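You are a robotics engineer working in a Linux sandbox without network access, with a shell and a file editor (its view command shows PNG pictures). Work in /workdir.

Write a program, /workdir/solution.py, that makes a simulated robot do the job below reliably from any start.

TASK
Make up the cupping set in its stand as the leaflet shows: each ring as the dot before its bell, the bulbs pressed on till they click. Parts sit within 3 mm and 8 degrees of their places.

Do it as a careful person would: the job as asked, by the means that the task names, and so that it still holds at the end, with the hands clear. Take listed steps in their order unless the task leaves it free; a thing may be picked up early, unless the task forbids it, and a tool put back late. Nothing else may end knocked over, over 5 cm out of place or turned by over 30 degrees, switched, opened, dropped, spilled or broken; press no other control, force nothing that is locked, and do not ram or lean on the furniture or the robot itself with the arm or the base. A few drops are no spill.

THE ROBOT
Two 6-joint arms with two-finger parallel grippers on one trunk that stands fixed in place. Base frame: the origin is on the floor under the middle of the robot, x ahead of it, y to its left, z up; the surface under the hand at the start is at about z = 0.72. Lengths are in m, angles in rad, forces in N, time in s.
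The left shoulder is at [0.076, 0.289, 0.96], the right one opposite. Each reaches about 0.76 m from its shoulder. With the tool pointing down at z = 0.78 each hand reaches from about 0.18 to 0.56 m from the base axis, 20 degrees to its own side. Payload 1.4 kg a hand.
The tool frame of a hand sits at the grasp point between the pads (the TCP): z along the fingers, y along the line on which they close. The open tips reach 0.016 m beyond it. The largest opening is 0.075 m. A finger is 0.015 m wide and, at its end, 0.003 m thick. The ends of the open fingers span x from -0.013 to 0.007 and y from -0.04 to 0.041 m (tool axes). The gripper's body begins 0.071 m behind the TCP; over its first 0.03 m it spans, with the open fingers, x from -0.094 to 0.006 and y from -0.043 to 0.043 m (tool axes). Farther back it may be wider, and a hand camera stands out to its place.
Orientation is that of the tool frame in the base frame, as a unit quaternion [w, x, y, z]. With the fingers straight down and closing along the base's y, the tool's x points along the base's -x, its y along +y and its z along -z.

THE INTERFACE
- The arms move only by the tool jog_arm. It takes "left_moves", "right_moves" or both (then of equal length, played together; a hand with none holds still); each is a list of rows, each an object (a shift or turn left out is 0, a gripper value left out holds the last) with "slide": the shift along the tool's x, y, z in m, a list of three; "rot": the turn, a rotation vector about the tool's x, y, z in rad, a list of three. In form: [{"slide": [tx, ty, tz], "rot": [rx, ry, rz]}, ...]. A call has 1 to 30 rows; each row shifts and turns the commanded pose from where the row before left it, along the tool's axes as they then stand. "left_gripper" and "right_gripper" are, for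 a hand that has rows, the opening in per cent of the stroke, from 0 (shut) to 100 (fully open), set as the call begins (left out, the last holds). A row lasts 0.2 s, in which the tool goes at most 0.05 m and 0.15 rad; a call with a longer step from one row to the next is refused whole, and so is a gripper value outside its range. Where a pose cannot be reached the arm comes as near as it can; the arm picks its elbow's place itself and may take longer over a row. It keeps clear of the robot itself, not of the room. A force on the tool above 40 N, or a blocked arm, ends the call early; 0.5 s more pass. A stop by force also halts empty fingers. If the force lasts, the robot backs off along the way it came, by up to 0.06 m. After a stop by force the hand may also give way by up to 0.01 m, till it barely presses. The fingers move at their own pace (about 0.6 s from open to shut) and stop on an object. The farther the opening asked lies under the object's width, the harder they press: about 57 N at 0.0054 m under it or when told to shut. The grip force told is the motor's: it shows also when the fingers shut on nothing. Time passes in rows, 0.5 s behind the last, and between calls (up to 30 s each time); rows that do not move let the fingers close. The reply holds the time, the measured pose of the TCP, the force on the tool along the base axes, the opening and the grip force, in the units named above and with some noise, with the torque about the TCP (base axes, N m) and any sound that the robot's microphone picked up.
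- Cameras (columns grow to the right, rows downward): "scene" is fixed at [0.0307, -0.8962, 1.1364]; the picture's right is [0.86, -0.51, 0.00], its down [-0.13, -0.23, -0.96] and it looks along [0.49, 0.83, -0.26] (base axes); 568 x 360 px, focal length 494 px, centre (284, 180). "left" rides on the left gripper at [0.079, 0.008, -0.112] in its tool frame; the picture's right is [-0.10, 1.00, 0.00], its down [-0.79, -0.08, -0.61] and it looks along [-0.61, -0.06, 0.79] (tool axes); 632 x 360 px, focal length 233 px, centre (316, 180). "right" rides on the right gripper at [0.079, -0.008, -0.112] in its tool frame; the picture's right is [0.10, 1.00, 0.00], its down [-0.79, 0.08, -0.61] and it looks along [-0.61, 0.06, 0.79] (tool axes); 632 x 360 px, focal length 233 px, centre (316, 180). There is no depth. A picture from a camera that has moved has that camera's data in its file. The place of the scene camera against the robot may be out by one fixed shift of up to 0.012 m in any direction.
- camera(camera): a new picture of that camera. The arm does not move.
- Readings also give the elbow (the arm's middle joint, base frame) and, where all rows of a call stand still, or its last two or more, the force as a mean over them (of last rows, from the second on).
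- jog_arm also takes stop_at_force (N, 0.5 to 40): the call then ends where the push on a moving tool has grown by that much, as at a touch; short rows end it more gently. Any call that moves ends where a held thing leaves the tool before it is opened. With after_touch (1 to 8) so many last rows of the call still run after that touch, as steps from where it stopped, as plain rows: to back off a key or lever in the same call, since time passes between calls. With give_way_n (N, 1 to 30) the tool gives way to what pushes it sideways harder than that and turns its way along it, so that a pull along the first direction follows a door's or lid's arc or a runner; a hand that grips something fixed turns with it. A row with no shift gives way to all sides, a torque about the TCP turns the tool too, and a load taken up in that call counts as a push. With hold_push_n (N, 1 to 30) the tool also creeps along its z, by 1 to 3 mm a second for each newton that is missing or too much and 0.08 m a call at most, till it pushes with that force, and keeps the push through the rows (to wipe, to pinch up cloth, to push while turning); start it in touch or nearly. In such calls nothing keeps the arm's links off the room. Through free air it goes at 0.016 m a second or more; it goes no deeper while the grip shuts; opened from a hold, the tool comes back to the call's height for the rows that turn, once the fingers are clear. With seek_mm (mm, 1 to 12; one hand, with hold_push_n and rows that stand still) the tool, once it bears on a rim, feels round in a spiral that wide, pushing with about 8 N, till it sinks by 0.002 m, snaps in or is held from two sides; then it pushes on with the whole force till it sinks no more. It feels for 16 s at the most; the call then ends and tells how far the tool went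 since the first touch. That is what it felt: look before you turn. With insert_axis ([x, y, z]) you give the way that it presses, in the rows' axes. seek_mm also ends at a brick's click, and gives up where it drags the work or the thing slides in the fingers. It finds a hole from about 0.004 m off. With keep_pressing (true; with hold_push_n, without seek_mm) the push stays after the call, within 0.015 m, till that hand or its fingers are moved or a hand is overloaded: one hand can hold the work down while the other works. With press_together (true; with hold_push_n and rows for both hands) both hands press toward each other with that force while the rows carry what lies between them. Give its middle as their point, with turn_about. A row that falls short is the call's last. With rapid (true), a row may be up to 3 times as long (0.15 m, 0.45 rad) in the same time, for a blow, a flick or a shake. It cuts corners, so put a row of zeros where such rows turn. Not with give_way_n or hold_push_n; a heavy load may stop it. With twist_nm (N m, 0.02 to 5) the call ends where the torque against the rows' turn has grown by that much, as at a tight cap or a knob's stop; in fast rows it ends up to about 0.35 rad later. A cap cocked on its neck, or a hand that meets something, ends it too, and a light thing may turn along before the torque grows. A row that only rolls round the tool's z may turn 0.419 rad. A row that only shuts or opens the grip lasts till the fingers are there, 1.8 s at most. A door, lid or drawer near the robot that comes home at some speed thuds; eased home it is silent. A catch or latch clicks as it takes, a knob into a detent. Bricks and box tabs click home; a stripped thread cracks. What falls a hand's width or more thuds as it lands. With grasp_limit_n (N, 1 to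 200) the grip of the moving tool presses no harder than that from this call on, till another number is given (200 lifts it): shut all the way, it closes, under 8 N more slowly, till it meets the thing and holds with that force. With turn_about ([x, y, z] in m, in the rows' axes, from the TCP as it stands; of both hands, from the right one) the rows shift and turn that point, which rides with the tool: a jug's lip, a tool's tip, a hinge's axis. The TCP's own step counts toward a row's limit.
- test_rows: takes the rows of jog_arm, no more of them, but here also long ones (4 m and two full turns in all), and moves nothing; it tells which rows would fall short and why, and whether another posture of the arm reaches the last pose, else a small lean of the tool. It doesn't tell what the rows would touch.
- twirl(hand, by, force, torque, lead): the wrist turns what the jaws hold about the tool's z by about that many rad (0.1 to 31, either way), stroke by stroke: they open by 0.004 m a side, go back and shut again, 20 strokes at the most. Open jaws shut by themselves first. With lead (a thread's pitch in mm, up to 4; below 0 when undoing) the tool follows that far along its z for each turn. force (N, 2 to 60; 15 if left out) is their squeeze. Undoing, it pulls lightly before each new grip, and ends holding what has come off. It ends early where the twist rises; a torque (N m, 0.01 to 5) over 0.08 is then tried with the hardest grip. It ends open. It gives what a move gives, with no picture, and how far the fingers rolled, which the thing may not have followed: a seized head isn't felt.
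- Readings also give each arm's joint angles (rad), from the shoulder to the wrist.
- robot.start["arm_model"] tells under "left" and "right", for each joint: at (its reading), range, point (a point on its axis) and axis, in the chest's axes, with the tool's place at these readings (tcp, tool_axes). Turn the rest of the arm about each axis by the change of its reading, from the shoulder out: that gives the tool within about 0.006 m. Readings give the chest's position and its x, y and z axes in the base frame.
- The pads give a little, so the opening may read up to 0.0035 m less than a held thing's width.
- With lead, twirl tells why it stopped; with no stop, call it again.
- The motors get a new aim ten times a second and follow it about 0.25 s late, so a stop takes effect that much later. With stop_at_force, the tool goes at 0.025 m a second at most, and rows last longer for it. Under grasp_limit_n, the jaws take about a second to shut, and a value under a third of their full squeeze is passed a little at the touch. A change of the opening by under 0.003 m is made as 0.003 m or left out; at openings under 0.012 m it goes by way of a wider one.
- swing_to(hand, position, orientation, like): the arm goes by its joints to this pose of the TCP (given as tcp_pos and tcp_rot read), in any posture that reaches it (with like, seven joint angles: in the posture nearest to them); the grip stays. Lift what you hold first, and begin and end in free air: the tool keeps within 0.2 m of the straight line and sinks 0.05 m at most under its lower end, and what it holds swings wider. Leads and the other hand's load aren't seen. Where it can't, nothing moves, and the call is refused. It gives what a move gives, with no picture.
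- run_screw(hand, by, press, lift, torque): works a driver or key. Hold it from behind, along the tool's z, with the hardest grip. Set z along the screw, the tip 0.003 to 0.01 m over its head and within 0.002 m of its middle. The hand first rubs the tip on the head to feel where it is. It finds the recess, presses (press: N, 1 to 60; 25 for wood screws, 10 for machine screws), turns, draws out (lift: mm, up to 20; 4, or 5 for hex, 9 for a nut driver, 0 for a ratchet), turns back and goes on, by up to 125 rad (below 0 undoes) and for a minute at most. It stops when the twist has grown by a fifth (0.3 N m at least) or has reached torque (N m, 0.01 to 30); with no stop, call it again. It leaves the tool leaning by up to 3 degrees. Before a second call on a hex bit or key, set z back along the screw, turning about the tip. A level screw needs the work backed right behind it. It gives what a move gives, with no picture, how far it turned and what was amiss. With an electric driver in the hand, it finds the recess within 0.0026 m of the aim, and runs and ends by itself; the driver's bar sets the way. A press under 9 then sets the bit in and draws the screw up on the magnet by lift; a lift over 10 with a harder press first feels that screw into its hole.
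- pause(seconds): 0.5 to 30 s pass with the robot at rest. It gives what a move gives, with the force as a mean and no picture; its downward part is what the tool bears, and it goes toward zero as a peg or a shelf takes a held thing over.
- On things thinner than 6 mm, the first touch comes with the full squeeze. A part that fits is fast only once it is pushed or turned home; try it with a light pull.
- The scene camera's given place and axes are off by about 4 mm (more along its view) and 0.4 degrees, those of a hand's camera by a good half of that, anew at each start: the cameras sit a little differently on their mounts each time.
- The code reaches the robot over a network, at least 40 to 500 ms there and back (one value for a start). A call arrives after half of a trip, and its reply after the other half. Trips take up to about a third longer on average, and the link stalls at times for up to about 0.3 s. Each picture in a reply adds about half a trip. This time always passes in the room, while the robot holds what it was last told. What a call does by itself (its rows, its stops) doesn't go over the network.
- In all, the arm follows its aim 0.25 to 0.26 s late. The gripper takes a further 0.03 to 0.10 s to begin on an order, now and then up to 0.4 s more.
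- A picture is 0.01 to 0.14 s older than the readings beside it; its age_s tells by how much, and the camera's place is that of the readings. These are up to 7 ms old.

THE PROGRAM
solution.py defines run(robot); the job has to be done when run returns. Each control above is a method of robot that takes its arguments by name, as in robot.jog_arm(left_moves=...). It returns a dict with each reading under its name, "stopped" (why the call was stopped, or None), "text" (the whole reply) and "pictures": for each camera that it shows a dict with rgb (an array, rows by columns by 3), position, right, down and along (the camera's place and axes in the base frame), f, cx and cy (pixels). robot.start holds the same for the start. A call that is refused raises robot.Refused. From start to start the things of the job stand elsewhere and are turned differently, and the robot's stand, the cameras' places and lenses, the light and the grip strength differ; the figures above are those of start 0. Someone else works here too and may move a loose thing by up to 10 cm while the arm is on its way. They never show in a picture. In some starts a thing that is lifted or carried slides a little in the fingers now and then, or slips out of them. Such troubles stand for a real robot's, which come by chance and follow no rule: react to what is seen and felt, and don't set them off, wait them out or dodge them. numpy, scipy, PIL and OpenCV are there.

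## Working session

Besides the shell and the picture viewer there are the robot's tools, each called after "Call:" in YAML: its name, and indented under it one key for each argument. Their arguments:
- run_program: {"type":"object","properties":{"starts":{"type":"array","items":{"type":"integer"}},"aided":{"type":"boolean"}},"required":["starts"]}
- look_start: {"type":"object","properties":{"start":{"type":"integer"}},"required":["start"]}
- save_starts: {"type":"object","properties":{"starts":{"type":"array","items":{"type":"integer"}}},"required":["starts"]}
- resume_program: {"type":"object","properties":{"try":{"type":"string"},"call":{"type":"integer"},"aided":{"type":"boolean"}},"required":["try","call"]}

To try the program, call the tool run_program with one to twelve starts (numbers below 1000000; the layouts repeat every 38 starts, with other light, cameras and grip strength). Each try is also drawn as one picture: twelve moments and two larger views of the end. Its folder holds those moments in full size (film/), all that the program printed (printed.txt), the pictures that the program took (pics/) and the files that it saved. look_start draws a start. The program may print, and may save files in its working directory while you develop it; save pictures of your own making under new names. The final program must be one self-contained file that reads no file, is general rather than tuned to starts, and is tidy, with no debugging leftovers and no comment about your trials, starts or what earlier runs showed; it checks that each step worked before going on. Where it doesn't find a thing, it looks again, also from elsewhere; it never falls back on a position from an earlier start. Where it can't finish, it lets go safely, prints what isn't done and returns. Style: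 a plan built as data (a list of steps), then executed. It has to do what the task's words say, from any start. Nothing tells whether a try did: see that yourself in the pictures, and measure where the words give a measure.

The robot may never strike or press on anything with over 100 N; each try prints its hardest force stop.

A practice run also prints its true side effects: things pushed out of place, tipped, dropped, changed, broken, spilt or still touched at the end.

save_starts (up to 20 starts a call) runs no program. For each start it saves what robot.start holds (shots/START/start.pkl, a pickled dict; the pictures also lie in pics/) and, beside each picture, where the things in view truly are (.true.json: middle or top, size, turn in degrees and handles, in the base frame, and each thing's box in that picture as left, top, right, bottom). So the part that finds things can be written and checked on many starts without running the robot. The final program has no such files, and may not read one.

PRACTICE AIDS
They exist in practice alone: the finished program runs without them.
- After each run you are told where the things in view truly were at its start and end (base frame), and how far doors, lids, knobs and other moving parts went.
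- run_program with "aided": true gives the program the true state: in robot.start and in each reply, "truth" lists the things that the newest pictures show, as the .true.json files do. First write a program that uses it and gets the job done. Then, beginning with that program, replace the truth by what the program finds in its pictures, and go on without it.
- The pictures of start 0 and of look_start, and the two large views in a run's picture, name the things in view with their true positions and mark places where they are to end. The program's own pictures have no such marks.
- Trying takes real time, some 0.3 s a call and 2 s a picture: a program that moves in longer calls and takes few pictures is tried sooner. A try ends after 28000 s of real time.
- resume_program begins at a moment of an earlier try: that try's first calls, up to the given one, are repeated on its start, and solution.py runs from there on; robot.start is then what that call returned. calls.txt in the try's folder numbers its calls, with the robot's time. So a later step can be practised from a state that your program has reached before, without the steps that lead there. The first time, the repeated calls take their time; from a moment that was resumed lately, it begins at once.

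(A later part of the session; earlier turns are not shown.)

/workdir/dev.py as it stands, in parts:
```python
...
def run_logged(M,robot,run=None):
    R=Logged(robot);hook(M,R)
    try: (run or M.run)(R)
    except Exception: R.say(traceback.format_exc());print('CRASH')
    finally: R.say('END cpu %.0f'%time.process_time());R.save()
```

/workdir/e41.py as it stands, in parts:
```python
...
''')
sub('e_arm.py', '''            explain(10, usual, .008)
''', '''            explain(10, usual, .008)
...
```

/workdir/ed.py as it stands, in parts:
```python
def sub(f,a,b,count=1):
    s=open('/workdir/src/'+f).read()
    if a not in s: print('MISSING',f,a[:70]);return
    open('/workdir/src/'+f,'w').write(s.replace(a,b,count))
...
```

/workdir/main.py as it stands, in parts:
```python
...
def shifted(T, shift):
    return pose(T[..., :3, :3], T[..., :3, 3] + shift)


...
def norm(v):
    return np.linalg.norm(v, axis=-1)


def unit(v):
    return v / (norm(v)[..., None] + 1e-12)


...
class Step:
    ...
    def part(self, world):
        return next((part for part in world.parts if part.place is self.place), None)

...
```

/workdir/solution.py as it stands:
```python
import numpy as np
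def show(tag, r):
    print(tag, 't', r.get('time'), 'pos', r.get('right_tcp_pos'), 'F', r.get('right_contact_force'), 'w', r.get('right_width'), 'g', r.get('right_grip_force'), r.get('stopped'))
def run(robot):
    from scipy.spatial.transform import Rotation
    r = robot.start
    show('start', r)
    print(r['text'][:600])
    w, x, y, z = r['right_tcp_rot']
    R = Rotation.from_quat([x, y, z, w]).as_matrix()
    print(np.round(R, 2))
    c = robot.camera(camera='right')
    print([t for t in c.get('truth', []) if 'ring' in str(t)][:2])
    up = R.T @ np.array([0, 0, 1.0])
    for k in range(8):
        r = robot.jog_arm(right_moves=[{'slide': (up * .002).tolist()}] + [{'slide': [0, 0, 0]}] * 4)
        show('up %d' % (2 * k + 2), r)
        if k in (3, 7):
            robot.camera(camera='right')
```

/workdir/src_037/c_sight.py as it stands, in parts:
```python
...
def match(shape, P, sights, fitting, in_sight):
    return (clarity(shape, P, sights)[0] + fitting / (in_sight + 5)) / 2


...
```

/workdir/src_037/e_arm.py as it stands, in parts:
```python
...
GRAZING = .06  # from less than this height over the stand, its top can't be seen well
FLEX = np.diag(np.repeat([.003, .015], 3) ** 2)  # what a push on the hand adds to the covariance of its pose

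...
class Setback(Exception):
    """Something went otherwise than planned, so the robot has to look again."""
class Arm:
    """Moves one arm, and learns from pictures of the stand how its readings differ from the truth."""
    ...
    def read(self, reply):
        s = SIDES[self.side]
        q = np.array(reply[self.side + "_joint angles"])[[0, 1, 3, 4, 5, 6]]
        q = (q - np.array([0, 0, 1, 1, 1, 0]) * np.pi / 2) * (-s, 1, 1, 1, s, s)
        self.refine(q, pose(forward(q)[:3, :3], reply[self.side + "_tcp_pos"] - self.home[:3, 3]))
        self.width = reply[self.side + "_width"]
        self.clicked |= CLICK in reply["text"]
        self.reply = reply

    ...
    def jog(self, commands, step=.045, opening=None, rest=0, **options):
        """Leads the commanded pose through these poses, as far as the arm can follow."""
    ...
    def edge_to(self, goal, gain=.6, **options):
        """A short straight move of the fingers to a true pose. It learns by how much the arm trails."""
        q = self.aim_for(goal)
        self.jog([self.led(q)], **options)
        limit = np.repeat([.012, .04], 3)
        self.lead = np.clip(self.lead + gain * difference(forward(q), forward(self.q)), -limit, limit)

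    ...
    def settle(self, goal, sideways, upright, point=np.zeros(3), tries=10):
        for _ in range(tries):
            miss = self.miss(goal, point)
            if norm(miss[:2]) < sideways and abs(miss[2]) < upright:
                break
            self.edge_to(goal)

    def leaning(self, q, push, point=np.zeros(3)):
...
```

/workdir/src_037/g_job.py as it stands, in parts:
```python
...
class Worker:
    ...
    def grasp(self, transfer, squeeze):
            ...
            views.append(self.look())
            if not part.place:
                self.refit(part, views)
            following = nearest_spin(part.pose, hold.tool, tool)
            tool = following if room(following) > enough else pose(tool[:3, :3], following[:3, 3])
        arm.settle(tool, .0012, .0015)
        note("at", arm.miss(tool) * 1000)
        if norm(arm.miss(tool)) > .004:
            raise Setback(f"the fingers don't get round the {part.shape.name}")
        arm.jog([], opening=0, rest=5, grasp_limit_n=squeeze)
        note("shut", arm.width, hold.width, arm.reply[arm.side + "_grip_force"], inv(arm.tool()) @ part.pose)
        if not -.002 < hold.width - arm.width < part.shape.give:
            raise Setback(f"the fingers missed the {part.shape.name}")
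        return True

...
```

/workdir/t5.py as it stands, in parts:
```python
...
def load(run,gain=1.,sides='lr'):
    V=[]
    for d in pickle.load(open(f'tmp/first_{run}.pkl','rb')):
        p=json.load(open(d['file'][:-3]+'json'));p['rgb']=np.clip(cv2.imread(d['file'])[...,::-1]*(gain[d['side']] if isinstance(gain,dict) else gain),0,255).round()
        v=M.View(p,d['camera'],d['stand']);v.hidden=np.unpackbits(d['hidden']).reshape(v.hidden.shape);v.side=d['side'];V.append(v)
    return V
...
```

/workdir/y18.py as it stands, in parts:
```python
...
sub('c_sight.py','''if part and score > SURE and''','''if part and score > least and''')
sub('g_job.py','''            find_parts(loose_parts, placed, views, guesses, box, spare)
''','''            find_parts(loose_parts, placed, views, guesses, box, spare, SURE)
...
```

Call:
resume_program:
  try: "037_start145"
  call: 447
  aided: true

```text
start 145: the program ran to its end; ended at 854 s after 11 calls; force stops 0; side effects: cupping medium ring is still touched; picture: runs/038_start145/film.png
truly, at the start (base frame, m): tiny cupping bell middle [0.542, 0.23, 0.759], turned -116.0 degrees; size ring middle [0.355, 0.341, 0.725], turned 84.0 degrees; small cupping bell middle [0.602, 0.214, 0.759], turned -164.0 degrees; size ring middle [0.337, -0.09, 0.725], turned 63.0 degrees; medium cupping bell middle [0.675, 0.003, 0.759], turned 0.0 degrees; size ring middle [0.347, -0.228, 0.725], turned 84.0 degrees; large cupping bell middle [0.568, -0.221, 0.757], turned -79.0 degrees; size ring middle [0.445, 0.067, 0.733], turned -90.0 degrees; glide oil bottle middle [0.641, -0.159, 0.771], turned 148.0 degrees; jade mushroom middle [0.669, 0.152, 0.753], turned -140.0 degrees; suction bulb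 middle [0.341, 0.259, 0.736], turned 177.0 degrees; suction bulb middle [0.331, 0.131, 0.736], turned 172.0 degrees; suction bulb middle [0.508, -0.253, 0.736], turned -52.0 degrees; suction bulb middle [0.486, -0.154, 0.744], turned -75.0 degrees; yellow toner plug middle [0.442, -0.284, 0.726], turned 90.0 degrees; purple toner plug middle [0.442, -0.327, 0.726], turned 90.0 degrees
truly, at the end (base frame, m): tiny cupping bell middle [0.537, 0.148, 0.775], turned -125.0 degrees; size ring middle [0.537, 0.148, 0.788], turned -51.0 degrees; small cupping bell middle [0.536, 0.087, 0.775], turned -163.0 degrees; size ring middle [0.536, 0.087, 0.788], turned 91.0 degrees; medium cupping bell middle [0.537, 0.019, 0.775], turned 31.0 degrees; size ring middle [0.342, -0.229, 0.727], turned 84.0 degrees; large cupping bell middle [0.535, -0.056, 0.775], turned -38.0 degrees; size ring middle [0.535, -0.057, 0.789], turned -96.0 degrees; glide oil bottle middle [0.604, 0.11, 0.779], turned 170.0 degrees; jade mushroom middle [0.603, -0.021, 0.761], turned 174.0 degrees; suction bulb middle [0.341, 0.259, 0.736], turned 177.0 degrees; suction bulb middle [0.331, 0.131, 0.736], turned 172.0 degrees; suction bulb middle [0.508, -0.253, 0.736], turned -52.0 degrees; suction bulb middle [0.485, -0.154, 0.744], turned -75.0 degrees; yellow toner plug middle [0.442, -0.284, 0.726], turned 90.0 degrees; purple toner plug middle [0.442, -0.327, 0.726], turned 90.0 degrees
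start t 838.1 pos [0.3422, -0.2303, 0.7324] F [-8.2, -3.8, 23.2] w 0.036 g 6.7 None
time: 838.1
left_tcp_pos: [0.2795, 0.4092, 0.9705]
left_tcp_rot: [0.078, -0.003, 0.997, 0.003]
left_contact_force: [0.1, 0.5, 0.4]
left_mean force: [0.03, -0.31, -0.17]
left_wrist_torque: [0.0, -0.03, 0.0]
left_width: 0.0371
left_grip_force: 0.1
left_joint angles: [-0.428, -0.082, 0.0, 1.927, 1.155, 1.513, -0.419]
left_elbow: [0.0581, 0.299, 1.2231]
right_tcp_pos: [0.3422, -0.2303, 0.7324]
right_tcp_rot: [0.234, -0.254, 0.935, 0.081]
right_contact_force: [-8.2, -3.8, 23.2]
right_mean force: [-8.32, -4.32, 23.11]
right_wrist_torque: [0.03, -0.03, 0.23]
right_width: 0.036
right_grip_force: 6.7
r
[[-0.76 -0.51  0.4 ]
 [-0.44  0.86  0.27]
 [-0.48  0.03 -0.88]]
[{'name': 'size ring', 'centre': [0.537, 0.148, 0.788], 'size': [0.025, 0.025, 0.01], 'yaw': -51.0, 'tilt': 0, 'foot_top_z': [0.783, 0.793]}, {'name': 'size ring', 'centre': [0.536, 0.087, 0.788], 'size': [0.025, 0.025, 0.01], 'yaw': 91.0, 'tilt': 0, 'foot_top_z': [0.783, 0.794]}]
up 2 t 840.4 pos [0.3422, -0.2303, 0.7324] F [-7.9, -3.6, 21.1] w 0.036 g 6.1 None
up 4 t 842.1 pos [0.3422, -0.2303, 0.7326] F [-4.8, -2.9, 13.8] w 0.036 g 6.2 None
up 6 t 843.9 pos [0.3422, -0.2303, 0.7326] F [-4.0, -2.6, 12.4] w 0.0357 g 4.4 None
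up 8 t 845.7 pos [0.345, -0.2295, 0.7338] F [-2.7, -0.5, 0.9] w 0.0241 g 7.5 None
up 10 t 847.9 pos [0.3455, -0.2292, 0.7333] F [0.0, -1.5, 2.2] w 0.0241 g 7.5 None
up 12 t 849.6 pos [0.3442, -0.2293, 0.7333] F [-0.1, -0.3, -0.4] w 0.0241 g 7.4 None
up 14 t 851.4 pos [0.3413, -0.2296, 0.7335] F [-0.1, -0.4, -0.4] w 0.0241 g 6.8 None
up 16 t 853.1 pos [0.3404, -0.229, 0.7353] F [0.8, -0.7, -1.5] w 0.0241 g 7.5 None
```

```bash
cd /workdir && cp final_037.py solution.py && cat dev.py && ls runs/*/log.pkl | wc -l && ls -d runs/03[0-5]* | paste -s | cut -c1-1500
```

```text
import pickle,time,numpy as np,cv2,traceback
np.set_printoptions(precision=1,suppress=True,linewidth=170)
class Logged:
    """records every call"""
    def __init__(s,r): s._r=r;s.start=r.start;s.Refused=r.Refused;s.n=0;s.t=0;s.truth=[];s.calls=[];s.views=[];s.f=open('out.txt','w');s.S=None;s.notes=[];s.stand=None;s.known={}
    def __getattr__(s,n):
        f=getattr(s._r,n)
        def g(**k):
            r=f(**k);s.n+=1;s.t=r.get('time',s.t)
            if n=='camera':
                s.truth=r.get('truth') or []
                for t in s.truth:
                    if t['name']=='cupping stand' and 'centre' in t:
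                        if s.S is None: s.S=np.array(t['centre'])*[1,1,0]
                        now=(tuple(t['centre']),t.get('yaw'))
                        if s.stand and now!=s.stand: s.say('  STAND truly',(t['centre']-s.S)[:2]*1000,t.get('yaw'))
                        s.stand=now
            else:
                extra=[l for l in r['text'].split('\n') if not l.startswith(('time','left_','right_','chest','left joints','right joints','truth','stops so far')) and l.strip()]
                if extra or r['stopped']: s.say('  call',r['stopped'] or ' | '.join(extra)[:200])
            s.calls.append((n,{a:b for a,b in k.items()},{a:b for a,b in r.items() if a not in('pictures','text')}));return r
        return g
    def say(s,*a): print('%d %.0fs'%(s.n,s.t),*a,file=s.f,flush=True)
    def save(s): pickle.dump((s.calls,s.views,s.notes,s.S),open('log.pkl','wb'))
def key_of(shape): return {'oil':'oil','mus':'jade','bul':'bulb'}.get(shape.name[:3]) or ('ring' if shape.bore else shape.name.split()[0]+' cupping')
def hook(M,R):
    init=M.Worker.__init__
    def init2(W,r): R.W=W;init(W,r)
    M.Worker.__init__=init2
    def against(part,P,truth=None):
        mid=P[:3,3]+P[:3,2]*part.shape.height/2
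        T=[t for t in truth or R.truth if key_of(part.shape) in t['name'] and 'centre' in t]
        s='at %s t%.0f'%((mid-(0,0,.72))*1000,M.angle_between(P[:3,2],M.UP)/M.DEG)
        if T and R.S is not None:
            t=min(T,key=lambda t:M.norm(t['centre']-R.S-mid));s+=' err %s true t%d'%((mid+R.S-t['centre'])*1000,t['tilt'])
        return s
    def note(kind,*a):
        W=R.W;arm=W.arm
        if kind=='look':
            v,seen,touching=a
            if R.views and M.norm(R.views[-1]['stand'][:2,3]-v.stand[:2,3])>.0001: R.say('  stand now',v.stand[:2,3]*1000,'%.1f'%(v.stand[1,0]*57.3))
            R.views.append(dict(n=R.n,h=arm.side,w=arm.width,q=arm.q.copy(),hand_eye=arm.hand_eye,C=v.camera,stand=v.stand,fitted=seen.good(),counts=(seen.fitting,seen.in_sight),touching=touching,white=arm.white,truth=R.truth,f=v.f,in_hand=W.in_hand if W.held else None,grip=W.hold.grip if W.held else None,held=W.held.shape.name if W.held else None,parts=[(p.shape.name,p.pose,p.place is not None) for p in W.world.parts]))
            if not seen.good(): R.say('  stand not fitted',seen.fitting,seen.in_sight)
        elif kind=='found': a[0].score=a[1]
        elif kind=='stock':
            truth=[t for v in R.views[-14:] for t in v['truth']]
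            for p in a[0]:
                if p.pose is None: R.say('  LOST',p.shape.name)
                else: R.say('  stock',p.shape.name,against(p,p.pose,truth),'%.2f'%p.score)
        elif kind=='=====':
            t=a[0];l=lambda X:'%.0f/%.0f'%(np.arccos(-X[2,2])/M.DEG,t.arm.joints_for(X)[2]/M.DEG)
            R.say(kind,t.part.shape.name,t.arm.side,'grip %.0f'%(t.hold.grip[2]*1000),l(t.take),l(t.leave),'to',t.place.pose[:2,3]*1000,'cost %.1f cpu %.0f'%(t.cost,time.process_time()))
        elif a and isinstance(a[0],M.Part):
            R.notes.append((R.n,kind,a[0].shape.name,a[1],a[2:]))
            x=''
            if kind=='held': x='hand %s %s'%((W.in_hand[:3,3]+W.in_hand[:3,2]*a[0].shape.height/2)*1000,W.in_hand[:3,2]*57.3)
            R.say(kind,a[0].shape.name,against(a[0],a[1]),'%d/%d'%a[2:4],'%.2f %.1f'%a[4],x)
        else: R.say(kind,*[('%s %s'%(x[:3,3]*1000,x[:3,2]*57.3) if isinstance(x,np.ndarray) and x.shape==(4,4) else round(x,4) if isinstance(x,float) else x) for x in a])
    M.note=note
def run_logged(M,robot,run=None):
    R=Logged(robot);hook(M,R)
    try: (run or M.run)(R)
    except Exception: R.say(traceback.format_exc());print('CRASH')
    finally: R.say('END cpu %.0f'%time.process_time());R.save()
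96
runs/030_start62	runs/030_start67	runs/030_start73	runs/030_start80	runs/030_start83	runs/030_start89	runs/030_start92	runs/030_start99	runs/031_start100	runs/031_start101	runs/031_start102	runs/031_start103	runs/031_start104	runs/031_start105	runs/031_start106	runs/031_start107	runs/031_start108	runs/031_start109	runs/031_start110	runs/031_start111	runs/032_start101	runs/032_start103	runs/032_start112	runs/032_start113	runs/032_start114	runs/032_start115	runs/032_start116	runs/032_start117	runs/032_start44	runs/032_start73	runs/032_start80	runs/032_start92	runs/033_start118	runs/033_start119	runs/033_start120	runs/033_start121	runs/033_start122	runs/033_start123	runs/033_start124	runs/033_start125	runs/033_start126	runs/033_start127	runs/033_start128	runs/033_start129	runs/034_start128	runs/035_start128
```

```bash
cd /workdir && cat src/f_plan.py
```

```text
# ---------------------------------------------------------------- room for the hand

# The board, and on it the mushroom's socket and the bulbs' pegs: boxes and their tops.
FIXTURES = [(BOARD, BOARD_Z), ((.101, .123, .179, .201), BOARD_Z + .012)]
FIXTURES += [((-.112, -.104, y - .004, y + .004), BOARD_Z + .005) for y in (-.215, -.145, .145, .215)]


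class World:
    def __init__(self, parts):
        self.stand = np.eye(4)
        self.parts = parts
        self.mishaps = []  # arms, and poses of their fingers at which something went wrong

    def but(self, *parts):
        """A copy without these parts."""
        world = copy.copy(self)
        world.parts = [p for p in self.parts if p.pose is not None and p not in parts]
        return world

    def where(self, place):
        return self.stand @ place.pose if place.depth else place.pose

    def floor_distance(self, points):
        gaps = [points[..., 2] - TABLE_Z, box_distance(STAND, STAND_Z, in_frame(self.stand, points))]
        return np.minimum.reduce(gaps + [box_distance(*fixture, points) for fixture in FIXTURES])

    def thing_distance(self, points):
        leaflet = (points - LEAFLET_FOOT) @ LEAFLET_FACE
        gaps = np.minimum.reduce([leaflet] + [box_distance(*bystander, points) for bystander in BYSTANDERS])
        for part in self.but().parts:
            near = np.all(abs(points - part.middle()) < .085, -1)
            gaps[near] = np.minimum(gaps[near], part.shape.distance(part.pose, points[near]))
        return gaps

    def room(self, tools, balls):
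        """The least gap between the balls of a hand at these poses and anything else.

        The heights of the table, board and stand are known so well that the fingertips may come nearer to them."""
        points, radii = carry(tools, balls[0]), balls[1]
        floor = self.floor_distance(points) - radii
        floor = np.where(radii < .005, floor * 4, floor)
        return np.minimum(floor, self.thing_distance(points) - radii).min(-1)

    def room_at(self, arm, q, balls):
        """The room that the balls of a hand and its wrist have at these joint angles."""
        return np.minimum(self.room(arm.tool_at(q), balls), self.room(arm.wrist_at(q), wrist_balls()))


# ---------------------------------------------------------------- choosing how to take a part

SPINS = pose(turn(2, np.arange(0, 360, 7.5) * DEG))
TILTS = np.arange(-105, 106, 5) * DEG
DEPTHS = (.004, .009, .0125)  # of the grip along the fingers, beyond the TCP
FINGER_GAP = .006
LEAST_ROOM = -.002  # the balls stand out from the hand by about that much
LIFT = .035
HARDEST_PUSH = 38
MOST_GIVE = .24  # how far the command may lie from the tool before the arm counts as blocked
TIP, BEYOND = 7 * DEG, .004  # how a part lands at a hole
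AWKWARD = 3.5  # from this cost on, a detour is looked for


@dataclass(eq=False)
class Hold:
    """A way to hold a part: the pose of the fingers and the point between them in its frame, and their opening."""
    tool: np.ndarray
    grip: np.ndarray
    width: float
    cost: float = 0.0


@dataclass(eq=False)
class Transfer:
    part: Part
    place: Place
    arm: Arm
    hold: Hold
    take: np.ndarray  # poses of the fingers
    leave: np.ndarray
    cost: float


def opening_for(world, tool, width):
    """How far to open the fingers round a part, so that they stay clear of it and of its neighbours."""
    gaps = np.linspace(.003, FINGER_GAP, 4)
    gap = max(gaps, key=lambda gap: min(gap, world.room(tool, hand_balls(width + 2 * gap))) + .1 * gap)
    return min(width + 2 * gap, FULL_OPENING)


@functools.cache
def holds_of(shape, to_fit):
    """The ways to hold a part; with `to_fit`, only those in which it can be fitted to its place."""
    holds = []
    for grip, tilt in itertools.product(shape.grips, TILTS):
        if to_fit and not grip.firm or abs(grip.skew) == 90 and tilt:
            continue
        point, width = UP * grip.height / 1000, 2 * grip.radius / 1000
        tools = pose(turn(0, grip.skew * DEG), point) @ tool_pose((0, 0, 0), 0, tilt) @ pose(p=-np.outer(DEPTHS, UP))
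        points, radii = hand_balls(width + .003)
        free = np.flatnonzero((shape.distance(np.eye(4), carry(tools, points)) - radii).min(1) > .0007)
        holds += [Hold(tools[k], point, width, grip.cost + 60 * DEPTHS[k]) for k in free]
    return holds


def towards_camera(tools):
    """The level direction in the plane of the fingers that points to the camera's side."""
    return np.cross(UP, unit(tools[..., :3, 1] * (1, 1, 0)))


def tipped(tools, foot, beyond):
    """The fingers' poses turned about a part's foot, so that its low edge is on the camera's side, and moved away."""
    back = towards_camera(tools)
    R = Rotation.from_rotvec(TIP * np.cross(UP, back)).as_matrix()
    return pose(R, foot - R @ foot - beyond * back) @ tools


def drawn_back(tools, way):
    """The fingers' poses shifted upwards in their own plane, so that they slide off what is between them."""
    across = tools[..., :3, 1]
    return shifted(tools, way * unit(UP - across[..., 2:] * across))


def gap_on_approach(shape, P, tools, width):
    """How near the open hand comes to a part on its way to these poses."""
    points, radii = hand_balls(width + 2 * FINGER_GAP)
    gaps = [shape.distance(P, carry(drawn_back(tools, way), points)) - radii for way in (.008, .016, .024)]
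    return np.min(gaps, (0, -1))


def reach(world, arm, part, place, holds, wanted=None, pressing=False):
    """For each hold of a part in this place, the best pose of the fingers and what it costs (inf: none)."""
    world, P = world.but(part), world.where(place)
    tools = P @ SPINS @ np.array([h.tool for h in holds])[:, None]
    costs = np.full(tools.shape[:2], np.inf)
    which = np.nonzero((tools[..., 2, 2] < -.1) & (True if wanted is None else wanted[:, None]))
    q = arm.joints_for(tools[which])
    slack = arm.slack(q)
    which, q, slack = tuple(w[slack > .02] for w in which), q[slack > .02], slack[slack > .02]
    if not len(q):
        return tools[:, 0], costs[:, 0]
    on_way = [drawn_back(tools[which], way) for way in (0, .015, LIFT)] + [shifted(tools[which], UP * LIFT)]
    if place.hole:
        on_way.append(shifted(tipped(tools[which], P[:3, 3], BEYOND), UP * (place.depth + .002)))
    for poses in on_way[2:]:
        slack = np.minimum(slack, arm.slack(arm.joints_for(poses)) + .01)
    cost = np.zeros(len(q))
    if pressing:
        command = arm.leaning(q, -HARDEST_PUSH * UP)
        slack = np.minimum(slack, arm.slack(command) + .01)
        cost += 40 * np.maximum(0, norm(forward(command)[:, :3, 3] - forward(q)[:, :3, 3]) - MOST_GIVE + .03)
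    for T in (T for other, T in world.mishaps if other is arm):
        cost += 2 * np.exp(-np.sum(((tools[which] - T) / (.5, .5, .5, .04)) ** 2, (1, 2)))
    widths, room = np.array([h.width for h in holds])[which[0]], world.room(arm.wrist_at(q), wrist_balls())
    for width, poses in itertools.product(set(widths), on_way):
        chosen = (widths == width) & (slack > .02) & (room > LEAST_ROOM)
        room[chosen] = np.minimum(room[chosen], world.room(poses[chosen], hand_balls(width + 2 * FINGER_GAP)))
    for width in set(widths):
        chosen = (widths == width) & (slack > .02) & (room > LEAST_ROOM)
        cost[chosen] += 2000 * np.maximum(0, .003 - gap_on_approach(part.shape, P, tools[which][chosen], width))
    lean = angle_between(tools[which][:, :3, 2], -UP)
    cost += np.maximum(0, 1 - room / .012) ** 2 * 3 + 800 * np.maximum(0, .002 - room)
    cost += np.maximum(0, 1 - slack / .15) ** 2 * 2 + 4 * np.maximum(0, -.6 - q[:, 2])
    if place.depth and not pressing:
        cost += 50 * np.maximum(0, STAND_Z + GRAZING - (tools[which] @ arm.hand_eye)[:, 2, 3])
    cost += lean ** 2 + .3 * q[:, 4] ** 2 + .1 * q[:, 5] ** 2
    costs[which] = np.where((slack > .02) & (room > LEAST_ROOM), cost, np.inf)
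    best = np.arange(len(holds)), np.argmin(costs, 1)
    return tools[best], costs[best]


def transfers(world, arms, part, places):
    """The best way to bring the part to each of the places in one go."""
    holds, options = holds_of(part.shape, all(place.depth for place in places)), [[] for _ in places]
    for arm in arms:
        takes, take_costs = reach(world, arm, part, Place(part.pose), holds)
        for place, found in zip(places, options):
            leaves, costs = reach(world, arm, part, place, holds, np.isfinite(take_costs))
            costs = costs + take_costs + [h.cost for h in holds]
            k = np.argmin(costs)
            found.append(Transfer(part, place, arm, holds[k], takes[k], leaves[k], costs[k]))
    return [min(found, key=lambda t: t.cost) for found in options]


def pressing_move(world, arms, part):
    """The best way to hold a part that sits in its place, to press it home."""
    holds, options = holds_of(part.shape, True), []
    for arm in arms:
        tools, costs = reach(world, arm, part, part.place, holds, pressing=True)
        options += [Transfer(part, part.place, arm, h, T, T, cost + h.cost) for h, T, cost in zip(holds, tools, costs)]
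    return min(options, key=lambda t: t.cost)


def free_places(world, shape, R, near, count):
    """Some flat and roomy places on the ground for a part turned by R."""
    spots = level_grid((-.24, .07, -.22, .221), .02).reshape(-1, 3)
    spots[:, 2] = ground(spots, world.stand)
    flat = level_around(spots, .035 if R[2, 2] < .9 else shape.radius + .008, world.stand)
    lifted = spots + .02 * UP
    room = np.minimum(world.thing_distance(lifted), box_distance(STAND, 1, in_frame(world.stand, lifted)))
    costs = np.where(flat & (room > shape.radius + .02), norm(spots - near) - 4 * np.minimum(room, .07), np.inf)
    places = []
    while len(places) < count and np.isfinite(costs.min()):
        spot = spots[np.argmin(costs)]
        places.append(Place(resting_pose(shape, spot, R, world.stand)))
        costs[norm(spots - spot) < .08] = np.inf
    return places


def stops_for(world, part):
    """Places on the ground to shift a part to: upright, and if it lies on its side, also lying and turned."""
    world = world.but(part)
    stops = free_places(world, part.shape, np.eye(3), part.middle(), 8)
    if part.pose[2, 2] < .5 and not part.shape.bore:
        for yaw in np.arange(0, 360, 60) * DEG:
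            stops += free_places(world, part.shape, turn(2, yaw) @ part.pose[:3, :3], part.middle(), 3)
    return stops


def detour(world, later, arms, part, place):
    """The best way to a place by way of the ground: its first leg, and the cost of both.

    The second leg is made in the world as it is `later`."""
    best = None, np.inf
    for first in sorted(transfers(world, arms, part, stops_for(world, part)), key=lambda t: t.cost):
        if first.cost + .5 < best[1]:
            cost = first.cost + transfers(later.but(part), arms, Part(part.shape, first.place.pose), [place])[0].cost
            best = min(best, (first, cost), key=lambda b: b[1])
    return best


def easier_move(world, arms, direct):
    """A move to make instead of an awkward one: the part by way of the ground, or a neighbour out of the way."""
    part, options = direct.part, [(direct, direct.cost - 1)]
    options.append(detour(world, world, arms, part, direct.place))
    for other in world.but(part).parts:
        if not other.place and norm(other.middle() - part.middle()) < .2:
            then = transfers(world.but(other), arms, part, [direct.place])[0].cost
            if then < direct.cost - 2:
                stops = [stop for stop in stops_for(world, other) if norm(stop.pose[:3, 3] - part.middle()) > .1]
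                options += [(t, t.cost + then) for t in transfers(world, arms, other, stops)]
    return min(options, key=lambda o: o[1])[0]


def raised(arm, q, height):
    """Joint angles with the fingers near where q has them, but at least at this height."""
    T = arm.tool_at(q)
    outward = unit((T[:3, 3] - arm.base[:3, 3]) * (1, 1, 0))
    leans, pulls = (a.ravel() for a in np.meshgrid(np.arange(0, 50, 5) * DEG, np.arange(0, .08, .01)))
    turns = Rotation.from_rotvec(np.outer(leans, np.cross(outward, UP))).as_matrix()
    spots = T[:3, 3] + UP * max(0, height - T[2, 3]) - np.outer(pulls, outward)
    options = arm.joints_for(pose(turns @ T[:3, :3], spots))
    costs = np.where(arm.slack(options) > .03, leans + 10 * pulls, np.inf)
    return options[np.argmin(costs)] if np.isfinite(costs.min()) else q


def joint_path(waypoints):
    path = [waypoints[0]]
    for a, b in zip(waypoints, waypoints[1:]):
        path.extend(np.linspace(a, b, int(abs(b - a).max() / .06) + 2)[1:])


def route(world, arm, goal, balls):
    """Joint angles that lead from where the arm is to `goal`, no higher than the things between need."""
    best = None
    for height in (0, .80, .84, .87, .90, .93, .97):
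        path = joint_path([arm.q, raised(arm, arm.q, height), raised(arm, goal, height), goal])
        tools = arm.tool_at(path)
        from_ends = np.minimum(norm(tools[:, :3, 3] - tools[0, :3, 3]), norm(tools[:, :3, 3] - tools[-1, :3, 3]))
        room = world.room_at(arm, path, balls)
        spare = (room - np.minimum(.02, min(room[0], room[-1]) - .002 + .25 * from_ends)).min()
        if best is None or spare > best[0]:
            best = spare, path
        if spare >= 0:
            break
    return best[1]


def viewpoint(world, arm, point, seen_from=(), lowest=0.0):
    """Joint angles from which the hand's camera sees the point well, and not as it did from `seen_from`."""
    outward = point - arm.base[:3, 3]
    grid = np.meshgrid(np.arange(-75, 76, 15) * DEG, np.arange(-25, 56, 8) * DEG, (.17, .2, .23, .26, .3, .34))
    sideways, tilts, distances = (a.ravel() for a in grid)
    tools = tool_pose((0, 0, 0), np.arctan2(outward[1], outward[0]) + sideways, tilts)
    sight = tools[:, :3, :3] @ unit(np.array([-.33, 0, 1]))
    tools = shifted(tools, point - distances[:, None] * sight - tools[:, :3, :3] @ arm.hand_eye[:3, 3])
    q, balls = arm.joints_for(tools), hand_balls(FULL_OPENING)
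    costs = 6 * distances + (angle_between(sight, -UP) - .35) ** 2 + .15 * sideways ** 2
    between = point - sight[:, None] * np.arange(.06, .15, .015)[:, None]
    costs += 100 * np.maximum(0, .012 - world.thing_distance(between).min(1))
    for place in seen_from:
        costs += 2 * np.maximum(0, 1 - angle_between(sight, point - place) / .6)
    usable = (arm.slack(q) > .05) & (carry(tools, balls[0])[..., 2].min(1) > lowest)
    usable[usable] = world.room_at(arm, q[usable], balls) > .02
    return q[usable][np.argmin(costs[usable])] if usable.any() else None
```

```bash
cd /workdir && cat > z9.py <<'EOF'
"""force readings during the settle before each shut, in aided logs"""
import pickle,glob,sys,numpy as np,re
rows=[]
for f in sorted(glob.glob('runs/02[568]_*/log.pkl')+glob.glob('runs/03[02]_*/log.pkl')):
    calls,views,notes,S=pickle.load(open(f,'rb'))
    txt=open(f.replace('log.pkl','out.txt')).read().split('\n')
    names=[(int(l.split()[0]),l.split('=====')[1][:60]) for l in txt if '=====' in l]
    ats={int(l.split()[0]):l.split('at')[1] for l in txt if re.match(r'\d+ \d+s at ',l)}
    for i,(n,k,r) in enumerate(calls):
        if n=='jog_arm' and 'grasp_limit_n' in k:
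            side='left' if 'left_moves' in k else 'right'
            j=i-1
            while calls[j][0]!='camera': j-=1
            F=[calls[m][2][side+'_contact_force'][2] for m in [j-2,j-1]+list(range(j+1,i))]
            name=[x for a,x in names if a<=i][-1]
            rows.append((f[5:-8],i,name,F,r[side+'_contact_force'][2],r[side+'_width'],ats.get(i),r['time']-calls[i-1][2].get('time',np.nan),k['grasp_limit_n']))
pickle.dump(rows,open('tmp/z9.pkl','wb'))
print(len(rows))
for lim in (5,20,35,45,50):
    R=[r for r in rows if r[8]==lim]
    print(lim,len(R),'settles',np.bincount([len(r[3])-2 for r in R]),'maxF pct',np.percentile([max(r[3]) for r in R],[50,90,97,100]).round(1),'lastF',np.percentile([r[3][-1] for r in R],[50,90,97,100]).round(1))
for r in sorted(rows,key=lambda r:-max(r[3]))[:25]: print(r[0],r[1],r[2][:44],np.round(r[3]).astype(int),r[4],r[5],r[6],'%.1f'%r[7])
EOF
python z9.py
```

```text
951
5 189 settles [  0 125  35  12   7   0   2   1   2   0   5] maxF pct [ 2.2  3.7  5.3 15. ] lastF [1.5 3.2 4.9 6.9]
20 220 settles [  0 134  45  23   4   3   4   1   0   2   4] maxF pct [ 2.1  3.4  4.6 14.8] lastF [ 1.   2.9  3.7 14.7]
35 295 settles [  1 170  61  15  18  10   8   3   6   1   2] maxF pct [ 1.7  2.8  3.3 21.4] lastF [ 0.7  2.1  2.7 21.1]
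45 188 settles [  0 106  47  20   4   7   3   0   1] maxF pct [1.2 1.9 2.4 3. ] lastF [0.2 1.2 1.9 3. ]
50 59 settles [ 0 30 15  5  3  2  4] maxF pct [1.9 3.  3.5 3.7] lastF [0.6 2.  3.1 3.7]
025_start4 262  tiny bell right grip 15 54/-8 40/-31 to [-2 [ 2  6  9 13 15 17 20 18 19 21 21 21] 20.2 0.0289  [ 1.5 -0.7 -1.3] 2.1
025_start2 506  blue ring right grip 7 30/60 30/-20 to [-22 [-2  3  4  3  4  4 15  5  7  6  5  7] 0.7 0.0241  [1.2 0.3 0.6] 2.7
026_start20 513  bulb left grip 29 35/45 45/5 to [-22. -21.] [ 4  1  4  6  8 10 10 12 15 15 14 15] 11.1 0.0295  [ 0.7  0.3 -2.8] 2.5
026_start20 662  bulb left grip 29 28/35 7/-9 to [-38.2 199. [-1  3  9  3  8 10 12 14 12 14 14 12] 6.2 0.0292  [-0.7 -0.1 -3.3] 2.9
032_start73 304  yellow ring left grip 5 0/4 0/-32 to [-22.  [0 2 3 4 4 5 4 6 8 7] 5.4 0.0243  [-0.7 -0.6 -0.6] 2.5
025_start4 374  blue ring right grip 5 24/41 5/-30 to [-22. [1 2 4 1 6 7 6 7] 8.4 0.0228  [-0.6 -0.8 -1.5] 2.5
028_start48 301  yellow ring left grip 5 0/23 0/-33 to [-22. [2 3 2 3 4 4 4 5 5 5 7 7] 5.6 0.024  [-1.2  1.2 -1.6] 2.8
026_start16 623  bulb left grip 29 11/-24 11/23 to [-207.7   [1 2 3 2 4 4 4 5 7 5 5 4] 5.6 0.029  [ 0.3 -0.3 -2. ] 3.0
030_start73 339  yellow ring left grip 5 0/4 0/-35 to [-22.  [0 3 2 3 2 5 5 5 5 5 6 5] 4.4 0.0243  [-0.1 -1.2 -0.5] 2.8
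032_start92 539  yellow ring left grip 7 25/44 25/-37 to [-2 [2 2 6] 2.5 0.023  [ 0.6 -0.  -1. ] 2.4
028_start64 362  green ring right grip 7 15/14 15/-35 to [-2 [0 2 5] 2.3 0.0239  [ 0.3  1.1 -1.3] 2.7
026_start23 326  green ring right grip 5 21/39 20/-16 to [-2 [ 1  2 -1  5  2  4] 0.4 0.0245  [ 0.8 -0.5  0.6] 2.4
025_start24 577  bulb left grip 29 38/63 35/-34 to [-22. 108 [4 5 3] -0.4 0.0284  [-0.2 -0.1 -0.6] 3.0
025_start35 314  yellow ring left grip 5 0/4 0/-34 to [-22.  [2 2 2 2 4 4 4 5 3 5] 4.4 0.0243  [-0.3 -1.  -0.6] 2.4
030_start62 600  bulb left grip 29 39/65 35/-32 to [-22. 108 [5 1 1] 0.3 0.0294  [0.4 0.7 0.8] 3.6
030_start67 578  bulb right grip 29 50/65 25/-15 to [-22. -2 [2 3 5] 0.0 0.0284  [ 0.4 -0.2 -0.5] 3.3
026_start20 601  bulb right grip 29 46/50 30/-32 to [-22. -9 [5 5 1] 0.8 0.0288  [ 0.6 -0.5 -1.2] 2.5
026_start7 273  tiny bell left grip 15 58/47 45/-28 to [-22 [1 5 3] 0.8 0.0284  [-0.9  0.2 -1. ] 2.4
028_start44 399  blue ring right grip 5 0/45 0/-35 to [-22.  [0 4 5] 3.3 0.0231  [ 0.1  0.8 -1.1] 2.5
026_start16 393  tiny bell left grip 15 53/49 45/-33 to [-22 [ 2  5  4 -4] 0.2 0.0286  [0.1 0.3 0.6] 2.0
032_start80 109  small bell left grip 15 50/-44 50/30 to [-2 [5 2 1 2] -0.2 0.0359  [-1.1  0.1  0. ] 2.2
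026_start17 537  bulb right grip 29 54/44 60/-31 to [-22. -9 [4 2 0 2 1 2 3] 2.8 0.0281  [0.4 0.6 0.4] 3.7
030_start67 530  bulb left grip 29 40/49 35/-28 to [-22. 108 [2 3 4 4 4] 0.9 0.0283  [-0.   0.4 -1.1] 3.3
026_start7 429  blue ring right grip 5 0/36 0/-32 to [-22.  [0 2 4 1 0] 2.2 0.0242  [ 0.7 -0.6 -0.4] 2.8
028_start64 438  yellow ring left grip 7 25/16 25/-34 to [-2 [1 2 4] 1.4 0.0246  [ 0.3 -0.9 -0.5] 2.8
```

```bash
cd /workdir && cat > tmp/edit1.py <<'EOF'
from ed import sub
sub('e_arm.py', '''FLEX = np.diag(''', '''BEARING = 6.5  # N; the joints' friction alone doesn't read as more upward force than this
FLEX = np.diag(''')
sub('e_arm.py', '''        self.width = reply[self.side + "_width"]
''', '''        self.width, self.force = reply[self.side + "_width"], np.array(reply[self.side + "_contact_force"])
''')
sub('e_arm.py', '''        for _ in range(tries):
            miss = self.miss(goal, point)
            if norm(miss[:2]) < sideways and abs(miss[2]) < upright:
                break
            self.edge_to(goal)
''', '''        """Edges on till the point is this near its goal, or nearly so while the hand bears on something."""
        for _ in range(tries):
            miss, allowance = self.miss(goal, point), .0015 * (self.force[2] > BEARING)
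            if norm(miss[:2]) < sideways + allowance and abs(miss[2]) < upright + allowance:
                break
            self.edge_to(goal)

    def ease_off(self):
        """Gives way to what the hand bears on, since its friction keeps a light grip from shutting."""
        for _ in range(8):
            if self.force[2] > BEARING:
                self.jog([shifted(self.command, .002 * unit(self.force))], rest=1)
''')
sub('g_job.py', '''            raise Setback(f"the fingers don't get round the {part.shape.name}")
''', '''            raise Setback(f"the fingers don't get round the {part.shape.name}")
        arm.ease_off()
''')
EOF
PYTHONPATH=. python tmp/edit1.py && python build.py && python lint.py; diff final.py final_037.py
cat > e44.py <<'EOF'
import sys,os; sys.path.insert(0,'/workdir')
import main,dev,numpy as np
def run(robot):
    start=int(os.getcwd().split('start')[-1])
    if start!=145:
        settle,grasp=main.Arm.settle,main.Worker.grasp
        state={}
        def grasp2(W,t,squeeze):
            state['low']=.005 if t.part.shape.bore else 0
            return grasp(W,t,squeeze)
        def settle2(arm,goal,sideways,*a):
            return settle(arm,main.shifted(goal,-main.UP*state['low']*(sideways==.0012)),sideways,*a)
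        main.Arm.settle,main.Worker.grasp=settle2,grasp2
    dev.run_logged(main,robot)
EOF
cp e44.py solution.py
```

```text
unused def run
991d990
< BEARING = 6.5  # N; the joints' friction alone doesn't read as more upward force than this
1033c1032
<         self.width, self.force = reply[self.side + "_width"], np.array(reply[self.side + "_contact_force"])
---
>         self.width = reply[self.side + "_width"]
1245d1243
<         """Edges on till the point is this near its goal, or nearly so while the hand bears on something."""
1247,1248c1245,1246
<             miss, allowance = self.miss(goal, point), .0015 * (self.force[2] > BEARING)
<             if norm(miss[:2]) < sideways + allowance and abs(miss[2]) < upright + allowance:
---
>             miss = self.miss(goal, point)
>             if norm(miss[:2]) < sideways and abs(miss[2]) < upright:
1252,1257d1249
<     def ease_off(self):
<         """Gives way to what the hand bears on, since its friction keeps a light grip from shutting."""
<         for _ in range(8):
<             if self.force[2] > BEARING:
<                 self.jog([shifted(self.command, .002 * unit(self.force))], rest=1)
< 
1845d1836
<         arm.ease_off()
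```

Call:
run_program:
  starts: [145,73,112,113]
  aided: true

```text
start 145: the program ran to its end; ended at 1386 s after 756 calls; force stops 0; side effects: none; picture: runs/039_start145/film.png
truly, at the start (base frame, m): tiny cupping bell middle [0.542, 0.23, 0.759], turned -116.0 degrees; size ring middle [0.355, 0.341, 0.725], turned 84.0 degrees; small cupping bell middle [0.602, 0.214, 0.759], turned -164.0 degrees; size ring middle [0.337, -0.09, 0.725], turned 63.0 degrees; medium cupping bell middle [0.675, 0.003, 0.759], turned 0.0 degrees; size ring middle [0.347, -0.228, 0.725], turned 84.0 degrees; large cupping bell middle [0.568, -0.221, 0.757], turned -79.0 degrees; size ring middle [0.445, 0.067, 0.733], turned -90.0 degrees; glide oil bottle middle [0.641, -0.159, 0.771], turned 148.0 degrees; jade mushroom middle [0.669, 0.152, 0.753], turned -140.0 degrees; suction bulb middle [0.341, 0.259, 0.736], turned 177.0 degrees; suction bulb middle [0.331, 0.131, 0.736], turned 172.0 degrees; suction bulb middle [0.508, -0.253, 0.736], turned -52.0 degrees; suction bulb middle [0.486, -0.154, 0.744], turned -75.0 degrees; yellow toner plug middle [0.442, -0.284, 0.726], turned 90.0 degrees; purple toner plug middle [0.442, -0.327, 0.726], turned 90.0 degrees
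truly, at the end (base frame, m): tiny cupping bell middle [0.538, 0.148, 0.775], turned -124.0 degrees; size ring middle [0.538, 0.148, 0.788], turned -50.0 degrees; small cupping bell middle [0.536, 0.087, 0.775], turned -156.0 degrees; size ring middle [0.536, 0.087, 0.788], turned 131.0 degrees; medium cupping bell middle [0.536, 0.019, 0.775], turned 23.0 degrees; size ring middle [0.536, 0.019, 0.789], turned 86.0 degrees; large cupping bell middle [0.536, -0.056, 0.775], turned -34.0 degrees; size ring middle [0.537, -0.056, 0.789], turned -96.0 degrees; glide oil bottle middle [0.604, 0.109, 0.779], turned 170.0 degrees; jade mushroom middle [0.602, -0.02, 0.761], turned 175.0 degrees; suction bulb middle [0.536, 0.087, 0.818], turned 127.0 degrees; suction bulb middle [0.536, 0.019, 0.818], turned 152.0 degrees; suction bulb middle [0.536, -0.056, 0.818], turned -137.0 degrees; suction bulb middle [0.538, 0.148, 0.818], turned -84.0 degrees; orange toner plug middle [0.442, -0.412, 0.726], turned 90.0 degrees; blue toner plug middle [0.442, -0.454, 0.726], turned 90.0 degrees
setback: the green ring isn't where it was

start 73: the program ran to its end; ended at 1570 s after 896 calls; force stops 1, the hardest at 40 N; side effects: none; picture: runs/039_start73/film.png
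truly, at the start (base frame, m): tiny cupping bell middle [0.462, 0.258, 0.733], turned 148.0 degrees; size ring middle [0.428, 0.212, 0.725], turned 95.0 degrees; small cupping bell middle [0.627, 0.051, 0.759], turned 80.0 degrees; size ring middle [0.368, -0.083, 0.733], turned -87.0 degrees; medium cupping bell middle [0.652, -0.239, 0.759], turned 0.0 degrees; size ring middle [0.262, -0.289, 0.725], turned 113.0 degrees; large cupping bell middle [0.478, -0.26, 0.759], turned -90.0 degrees; size ring middle [0.298, -0.118, 0.725], turned 39.0 degrees; glide oil bottle middle [0.642, -0.018, 0.771], turned -18.0 degrees; jade mushroom middle [0.651, -0.139, 0.753], turned -151.0 degrees; suction bulb middle [0.331, 0.238, 0.736], turned 34.0 degrees; suction bulb middle [0.272, 0.116, 0.736], turned -38.0 degrees; suction bulb middle [0.402, -0.205, 0.751], turned -90.0 degrees; suction bulb middle [0.468, -0.357, 0.736], turned -152.0 degrees; yellow toner plug middle [0.392, -0.384, 0.726], turned 90.0 degrees; cupping stand middle [0.51, -0.06, 0.74], turned -90.0 degrees
truly, at the end (base frame, m): tiny cupping bell middle [0.483, 0.046, 0.775], turned 16.0 degrees; size ring middle [0.483, 0.046, 0.788], turned 39.0 degrees; small cupping bell middle [0.485, -0.014, 0.775], turned 84.0 degrees; size ring middle [0.484, -0.015, 0.788], turned 155.0 degrees; medium cupping bell middle [0.484, -0.083, 0.775], turned 7.0 degrees; size ring middle [0.483, -0.083, 0.789], turned -52.0 degrees; large cupping bell middle [0.486, -0.158, 0.775], turned -60.0 degrees; size ring middle [0.486, -0.158, 0.789], turned -56.0 degrees; glide oil bottle middle [0.55, 0.01, 0.779], turned -10.0 degrees; jade mushroom middle [0.551, -0.121, 0.761], turned -145.0 degrees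; suction bulb middle [0.483, 0.046, 0.818], turned 82.0 degrees; suction bulb middle [0.486, -0.158, 0.818], turned -116.0 degrees; suction bulb middle [0.484, -0.083, 0.818], turned -82.0 degrees; suction bulb middle [0.485, -0.014, 0.818], turned -126.0 degrees; purple toner plug middle [0.392, -0.427, 0.726], turned 90.0 degrees; yellow toner plug middle [0.392, -0.384, 0.726], turned 90.0 degrees
setback: the fingers missed the blue ring
setback: stopped in row 1 (right hand): the force on the tool passed its limit at 40 N (the readings are from after the stop); the commanded pose is now the measured one
setback: the purple ring has been moved

start 112: the program ran to its end; ended at 1248 s after 721 calls; force stops 0; side effects: none; picture: runs/039_start112/film.png
truly, at the start (base frame, m): tiny cupping bell middle [0.491, 0.238, 0.759], turned -91.0 degrees; size ring middle [0.352, 0.093, 0.73], turned -42.0 degrees; small cupping bell middle [0.545, 0.16, 0.759], turned -90.0 degrees; size ring middle [0.367, -0.085, 0.733], turned -161.0 degrees; medium cupping bell middle [0.59, -0.208, 0.759], turned -43.0 degrees; size ring middle [0.318, -0.284, 0.725], turned 159.0 degrees; large cupping bell middle [0.478, -0.227, 0.759], turned 159.0 degrees; size ring middle [0.268, -0.229, 0.725], turned 136.0 degrees; glide oil bottle middle [0.637, -0.05, 0.771], turned -147.0 degrees; jade mushroom middle [0.629, 0.132, 0.753], turned -71.0 degrees; suction bulb middle [0.285, 0.063, 0.736], turned 140.0 degrees; suction bulb middle [0.444, 0.181, 0.744], turned -25.0 degrees; suction bulb middle [0.397, -0.288, 0.736], turned -113.0 degrees; suction bulb middle [0.402, -0.225, 0.751], turned -90.0 degrees; cupping stand middle [0.51, -0.01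, 0.74], turned -90.0 degrees; parts board middle [0.515, -0.01, 0.73], turned -90.0 degrees
truly, at the end (base frame, m): tiny cupping bell middle [0.487, 0.097, 0.775], turned -112.0 degrees; size ring middle [0.487, 0.098, 0.788], turned 27.0 degrees; small cupping bell middle [0.486, 0.037, 0.775], turned -66.0 degrees; size ring middle [0.486, 0.037, 0.788], turned 40.0 degrees; medium cupping bell middle [0.487, -0.031, 0.775], turned -18.0 degrees; size ring middle [0.487, -0.032, 0.789], turned -65.0 degrees; large cupping bell middle [0.487, -0.107, 0.775], turned 174.0 degrees; size ring middle [0.487, -0.107, 0.789], turned 148.0 degrees; glide oil bottle middle [0.554, 0.059, 0.779], turned -133.0 degrees; jade mushroom middle [0.554, -0.071, 0.761], turned -85.0 degrees; suction bulb middle [0.487, 0.097, 0.818], turned 173.0 degrees; suction bulb middle [0.487, -0.031, 0.818], turned 51.0 degrees; suction bulb middle [0.486, 0.037, 0.818], turned -145.0 degrees; suction bulb middle [0.487, -0.107, 0.818], turned -45.0 degrees; red toner plug middle [0.392, -0.419, 0.726], turned 90.0 degrees; purple toner plug middle [0.392, -0.377, 0.726], turned 90.0 degrees

start 113: the program ran to its end; ended at 1203 s after 737 calls; force stops 0; side effects: none; picture: runs/039_start113/film.png
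truly, at the start (base frame, m): tiny cupping bell middle [0.525, 0.24, 0.759], turned -90.0 degrees; size ring middle [0.426, 0.352, 0.725], turned -11.0 degrees; small cupping bell middle [0.645, 0.26, 0.759], turned 164.0 degrees; size ring middle [0.4, -0.17, 0.729], turned -137.0 degrees; medium cupping bell middle [0.683, -0.01, 0.759], turned 2.0 degrees; size ring middle [0.345, 0.031, 0.725], turned -172.0 degrees; large cupping bell middle [0.539, -0.206, 0.759], turned -86.0 degrees; size ring middle [0.402, 0.009, 0.73], turned 22.0 degrees; glide oil bottle middle [0.668, -0.13, 0.771], turned 112.0 degrees; jade mushroom middle [0.689, 0.094, 0.753], turned 107.0 degrees; suction bulb middle [0.363, 0.149, 0.736], turned 71.0 degrees; suction bulb middle [0.497, 0.32, 0.736], turned 20.0 degrees; suction bulb middle [0.452, -0.105, 0.751], turned -90.0 degrees; suction bulb middle [0.452, -0.175, 0.751], turned -90.0 degrees; yellow toner plug middle [0.442, -0.284, 0.726], turned 90.0 degrees; purple toner plug middle [0.442, -0.327, 0.726], turned 90.0 degrees
truly, at the end (base frame, m): tiny cupping bell middle [0.537, 0.148, 0.775], turned -99.0 degrees; size ring middle [0.537, 0.148, 0.788], turned -103.0 degrees; small cupping bell middle [0.537, 0.088, 0.775], turned 156.0 degrees; size ring middle [0.537, 0.088, 0.788], turned -162.0 degrees; medium cupping bell middle [0.536, 0.019, 0.775], turned 24.0 degrees; size ring middle [0.536, 0.019, 0.789], turned -171.0 degrees; large cupping bell middle [0.536, -0.057, 0.775], turned -71.0 degrees; size ring middle [0.535, -0.057, 0.789], turned 163.0 degrees; glide oil bottle middle [0.604, 0.11, 0.779], turned 134.0 degrees; jade mushroom middle [0.603, -0.02, 0.761], turned 84.0 degrees;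 suction bulb middle [0.537, 0.088, 0.818], turned 156.0 degrees; suction bulb middle [0.537, 0.148, 0.818], turned 115.0 degrees; suction bulb middle [0.536, 0.019, 0.818], turned -75.0 degrees; suction bulb middle [0.536, -0.057, 0.818], turned -83.0 degrees; orange toner plug middle [0.442, -0.412, 0.726], turned 90.0 degrees; red toner plug middle [0.442, -0.369, 0.726], turned 90.0 degrees
```

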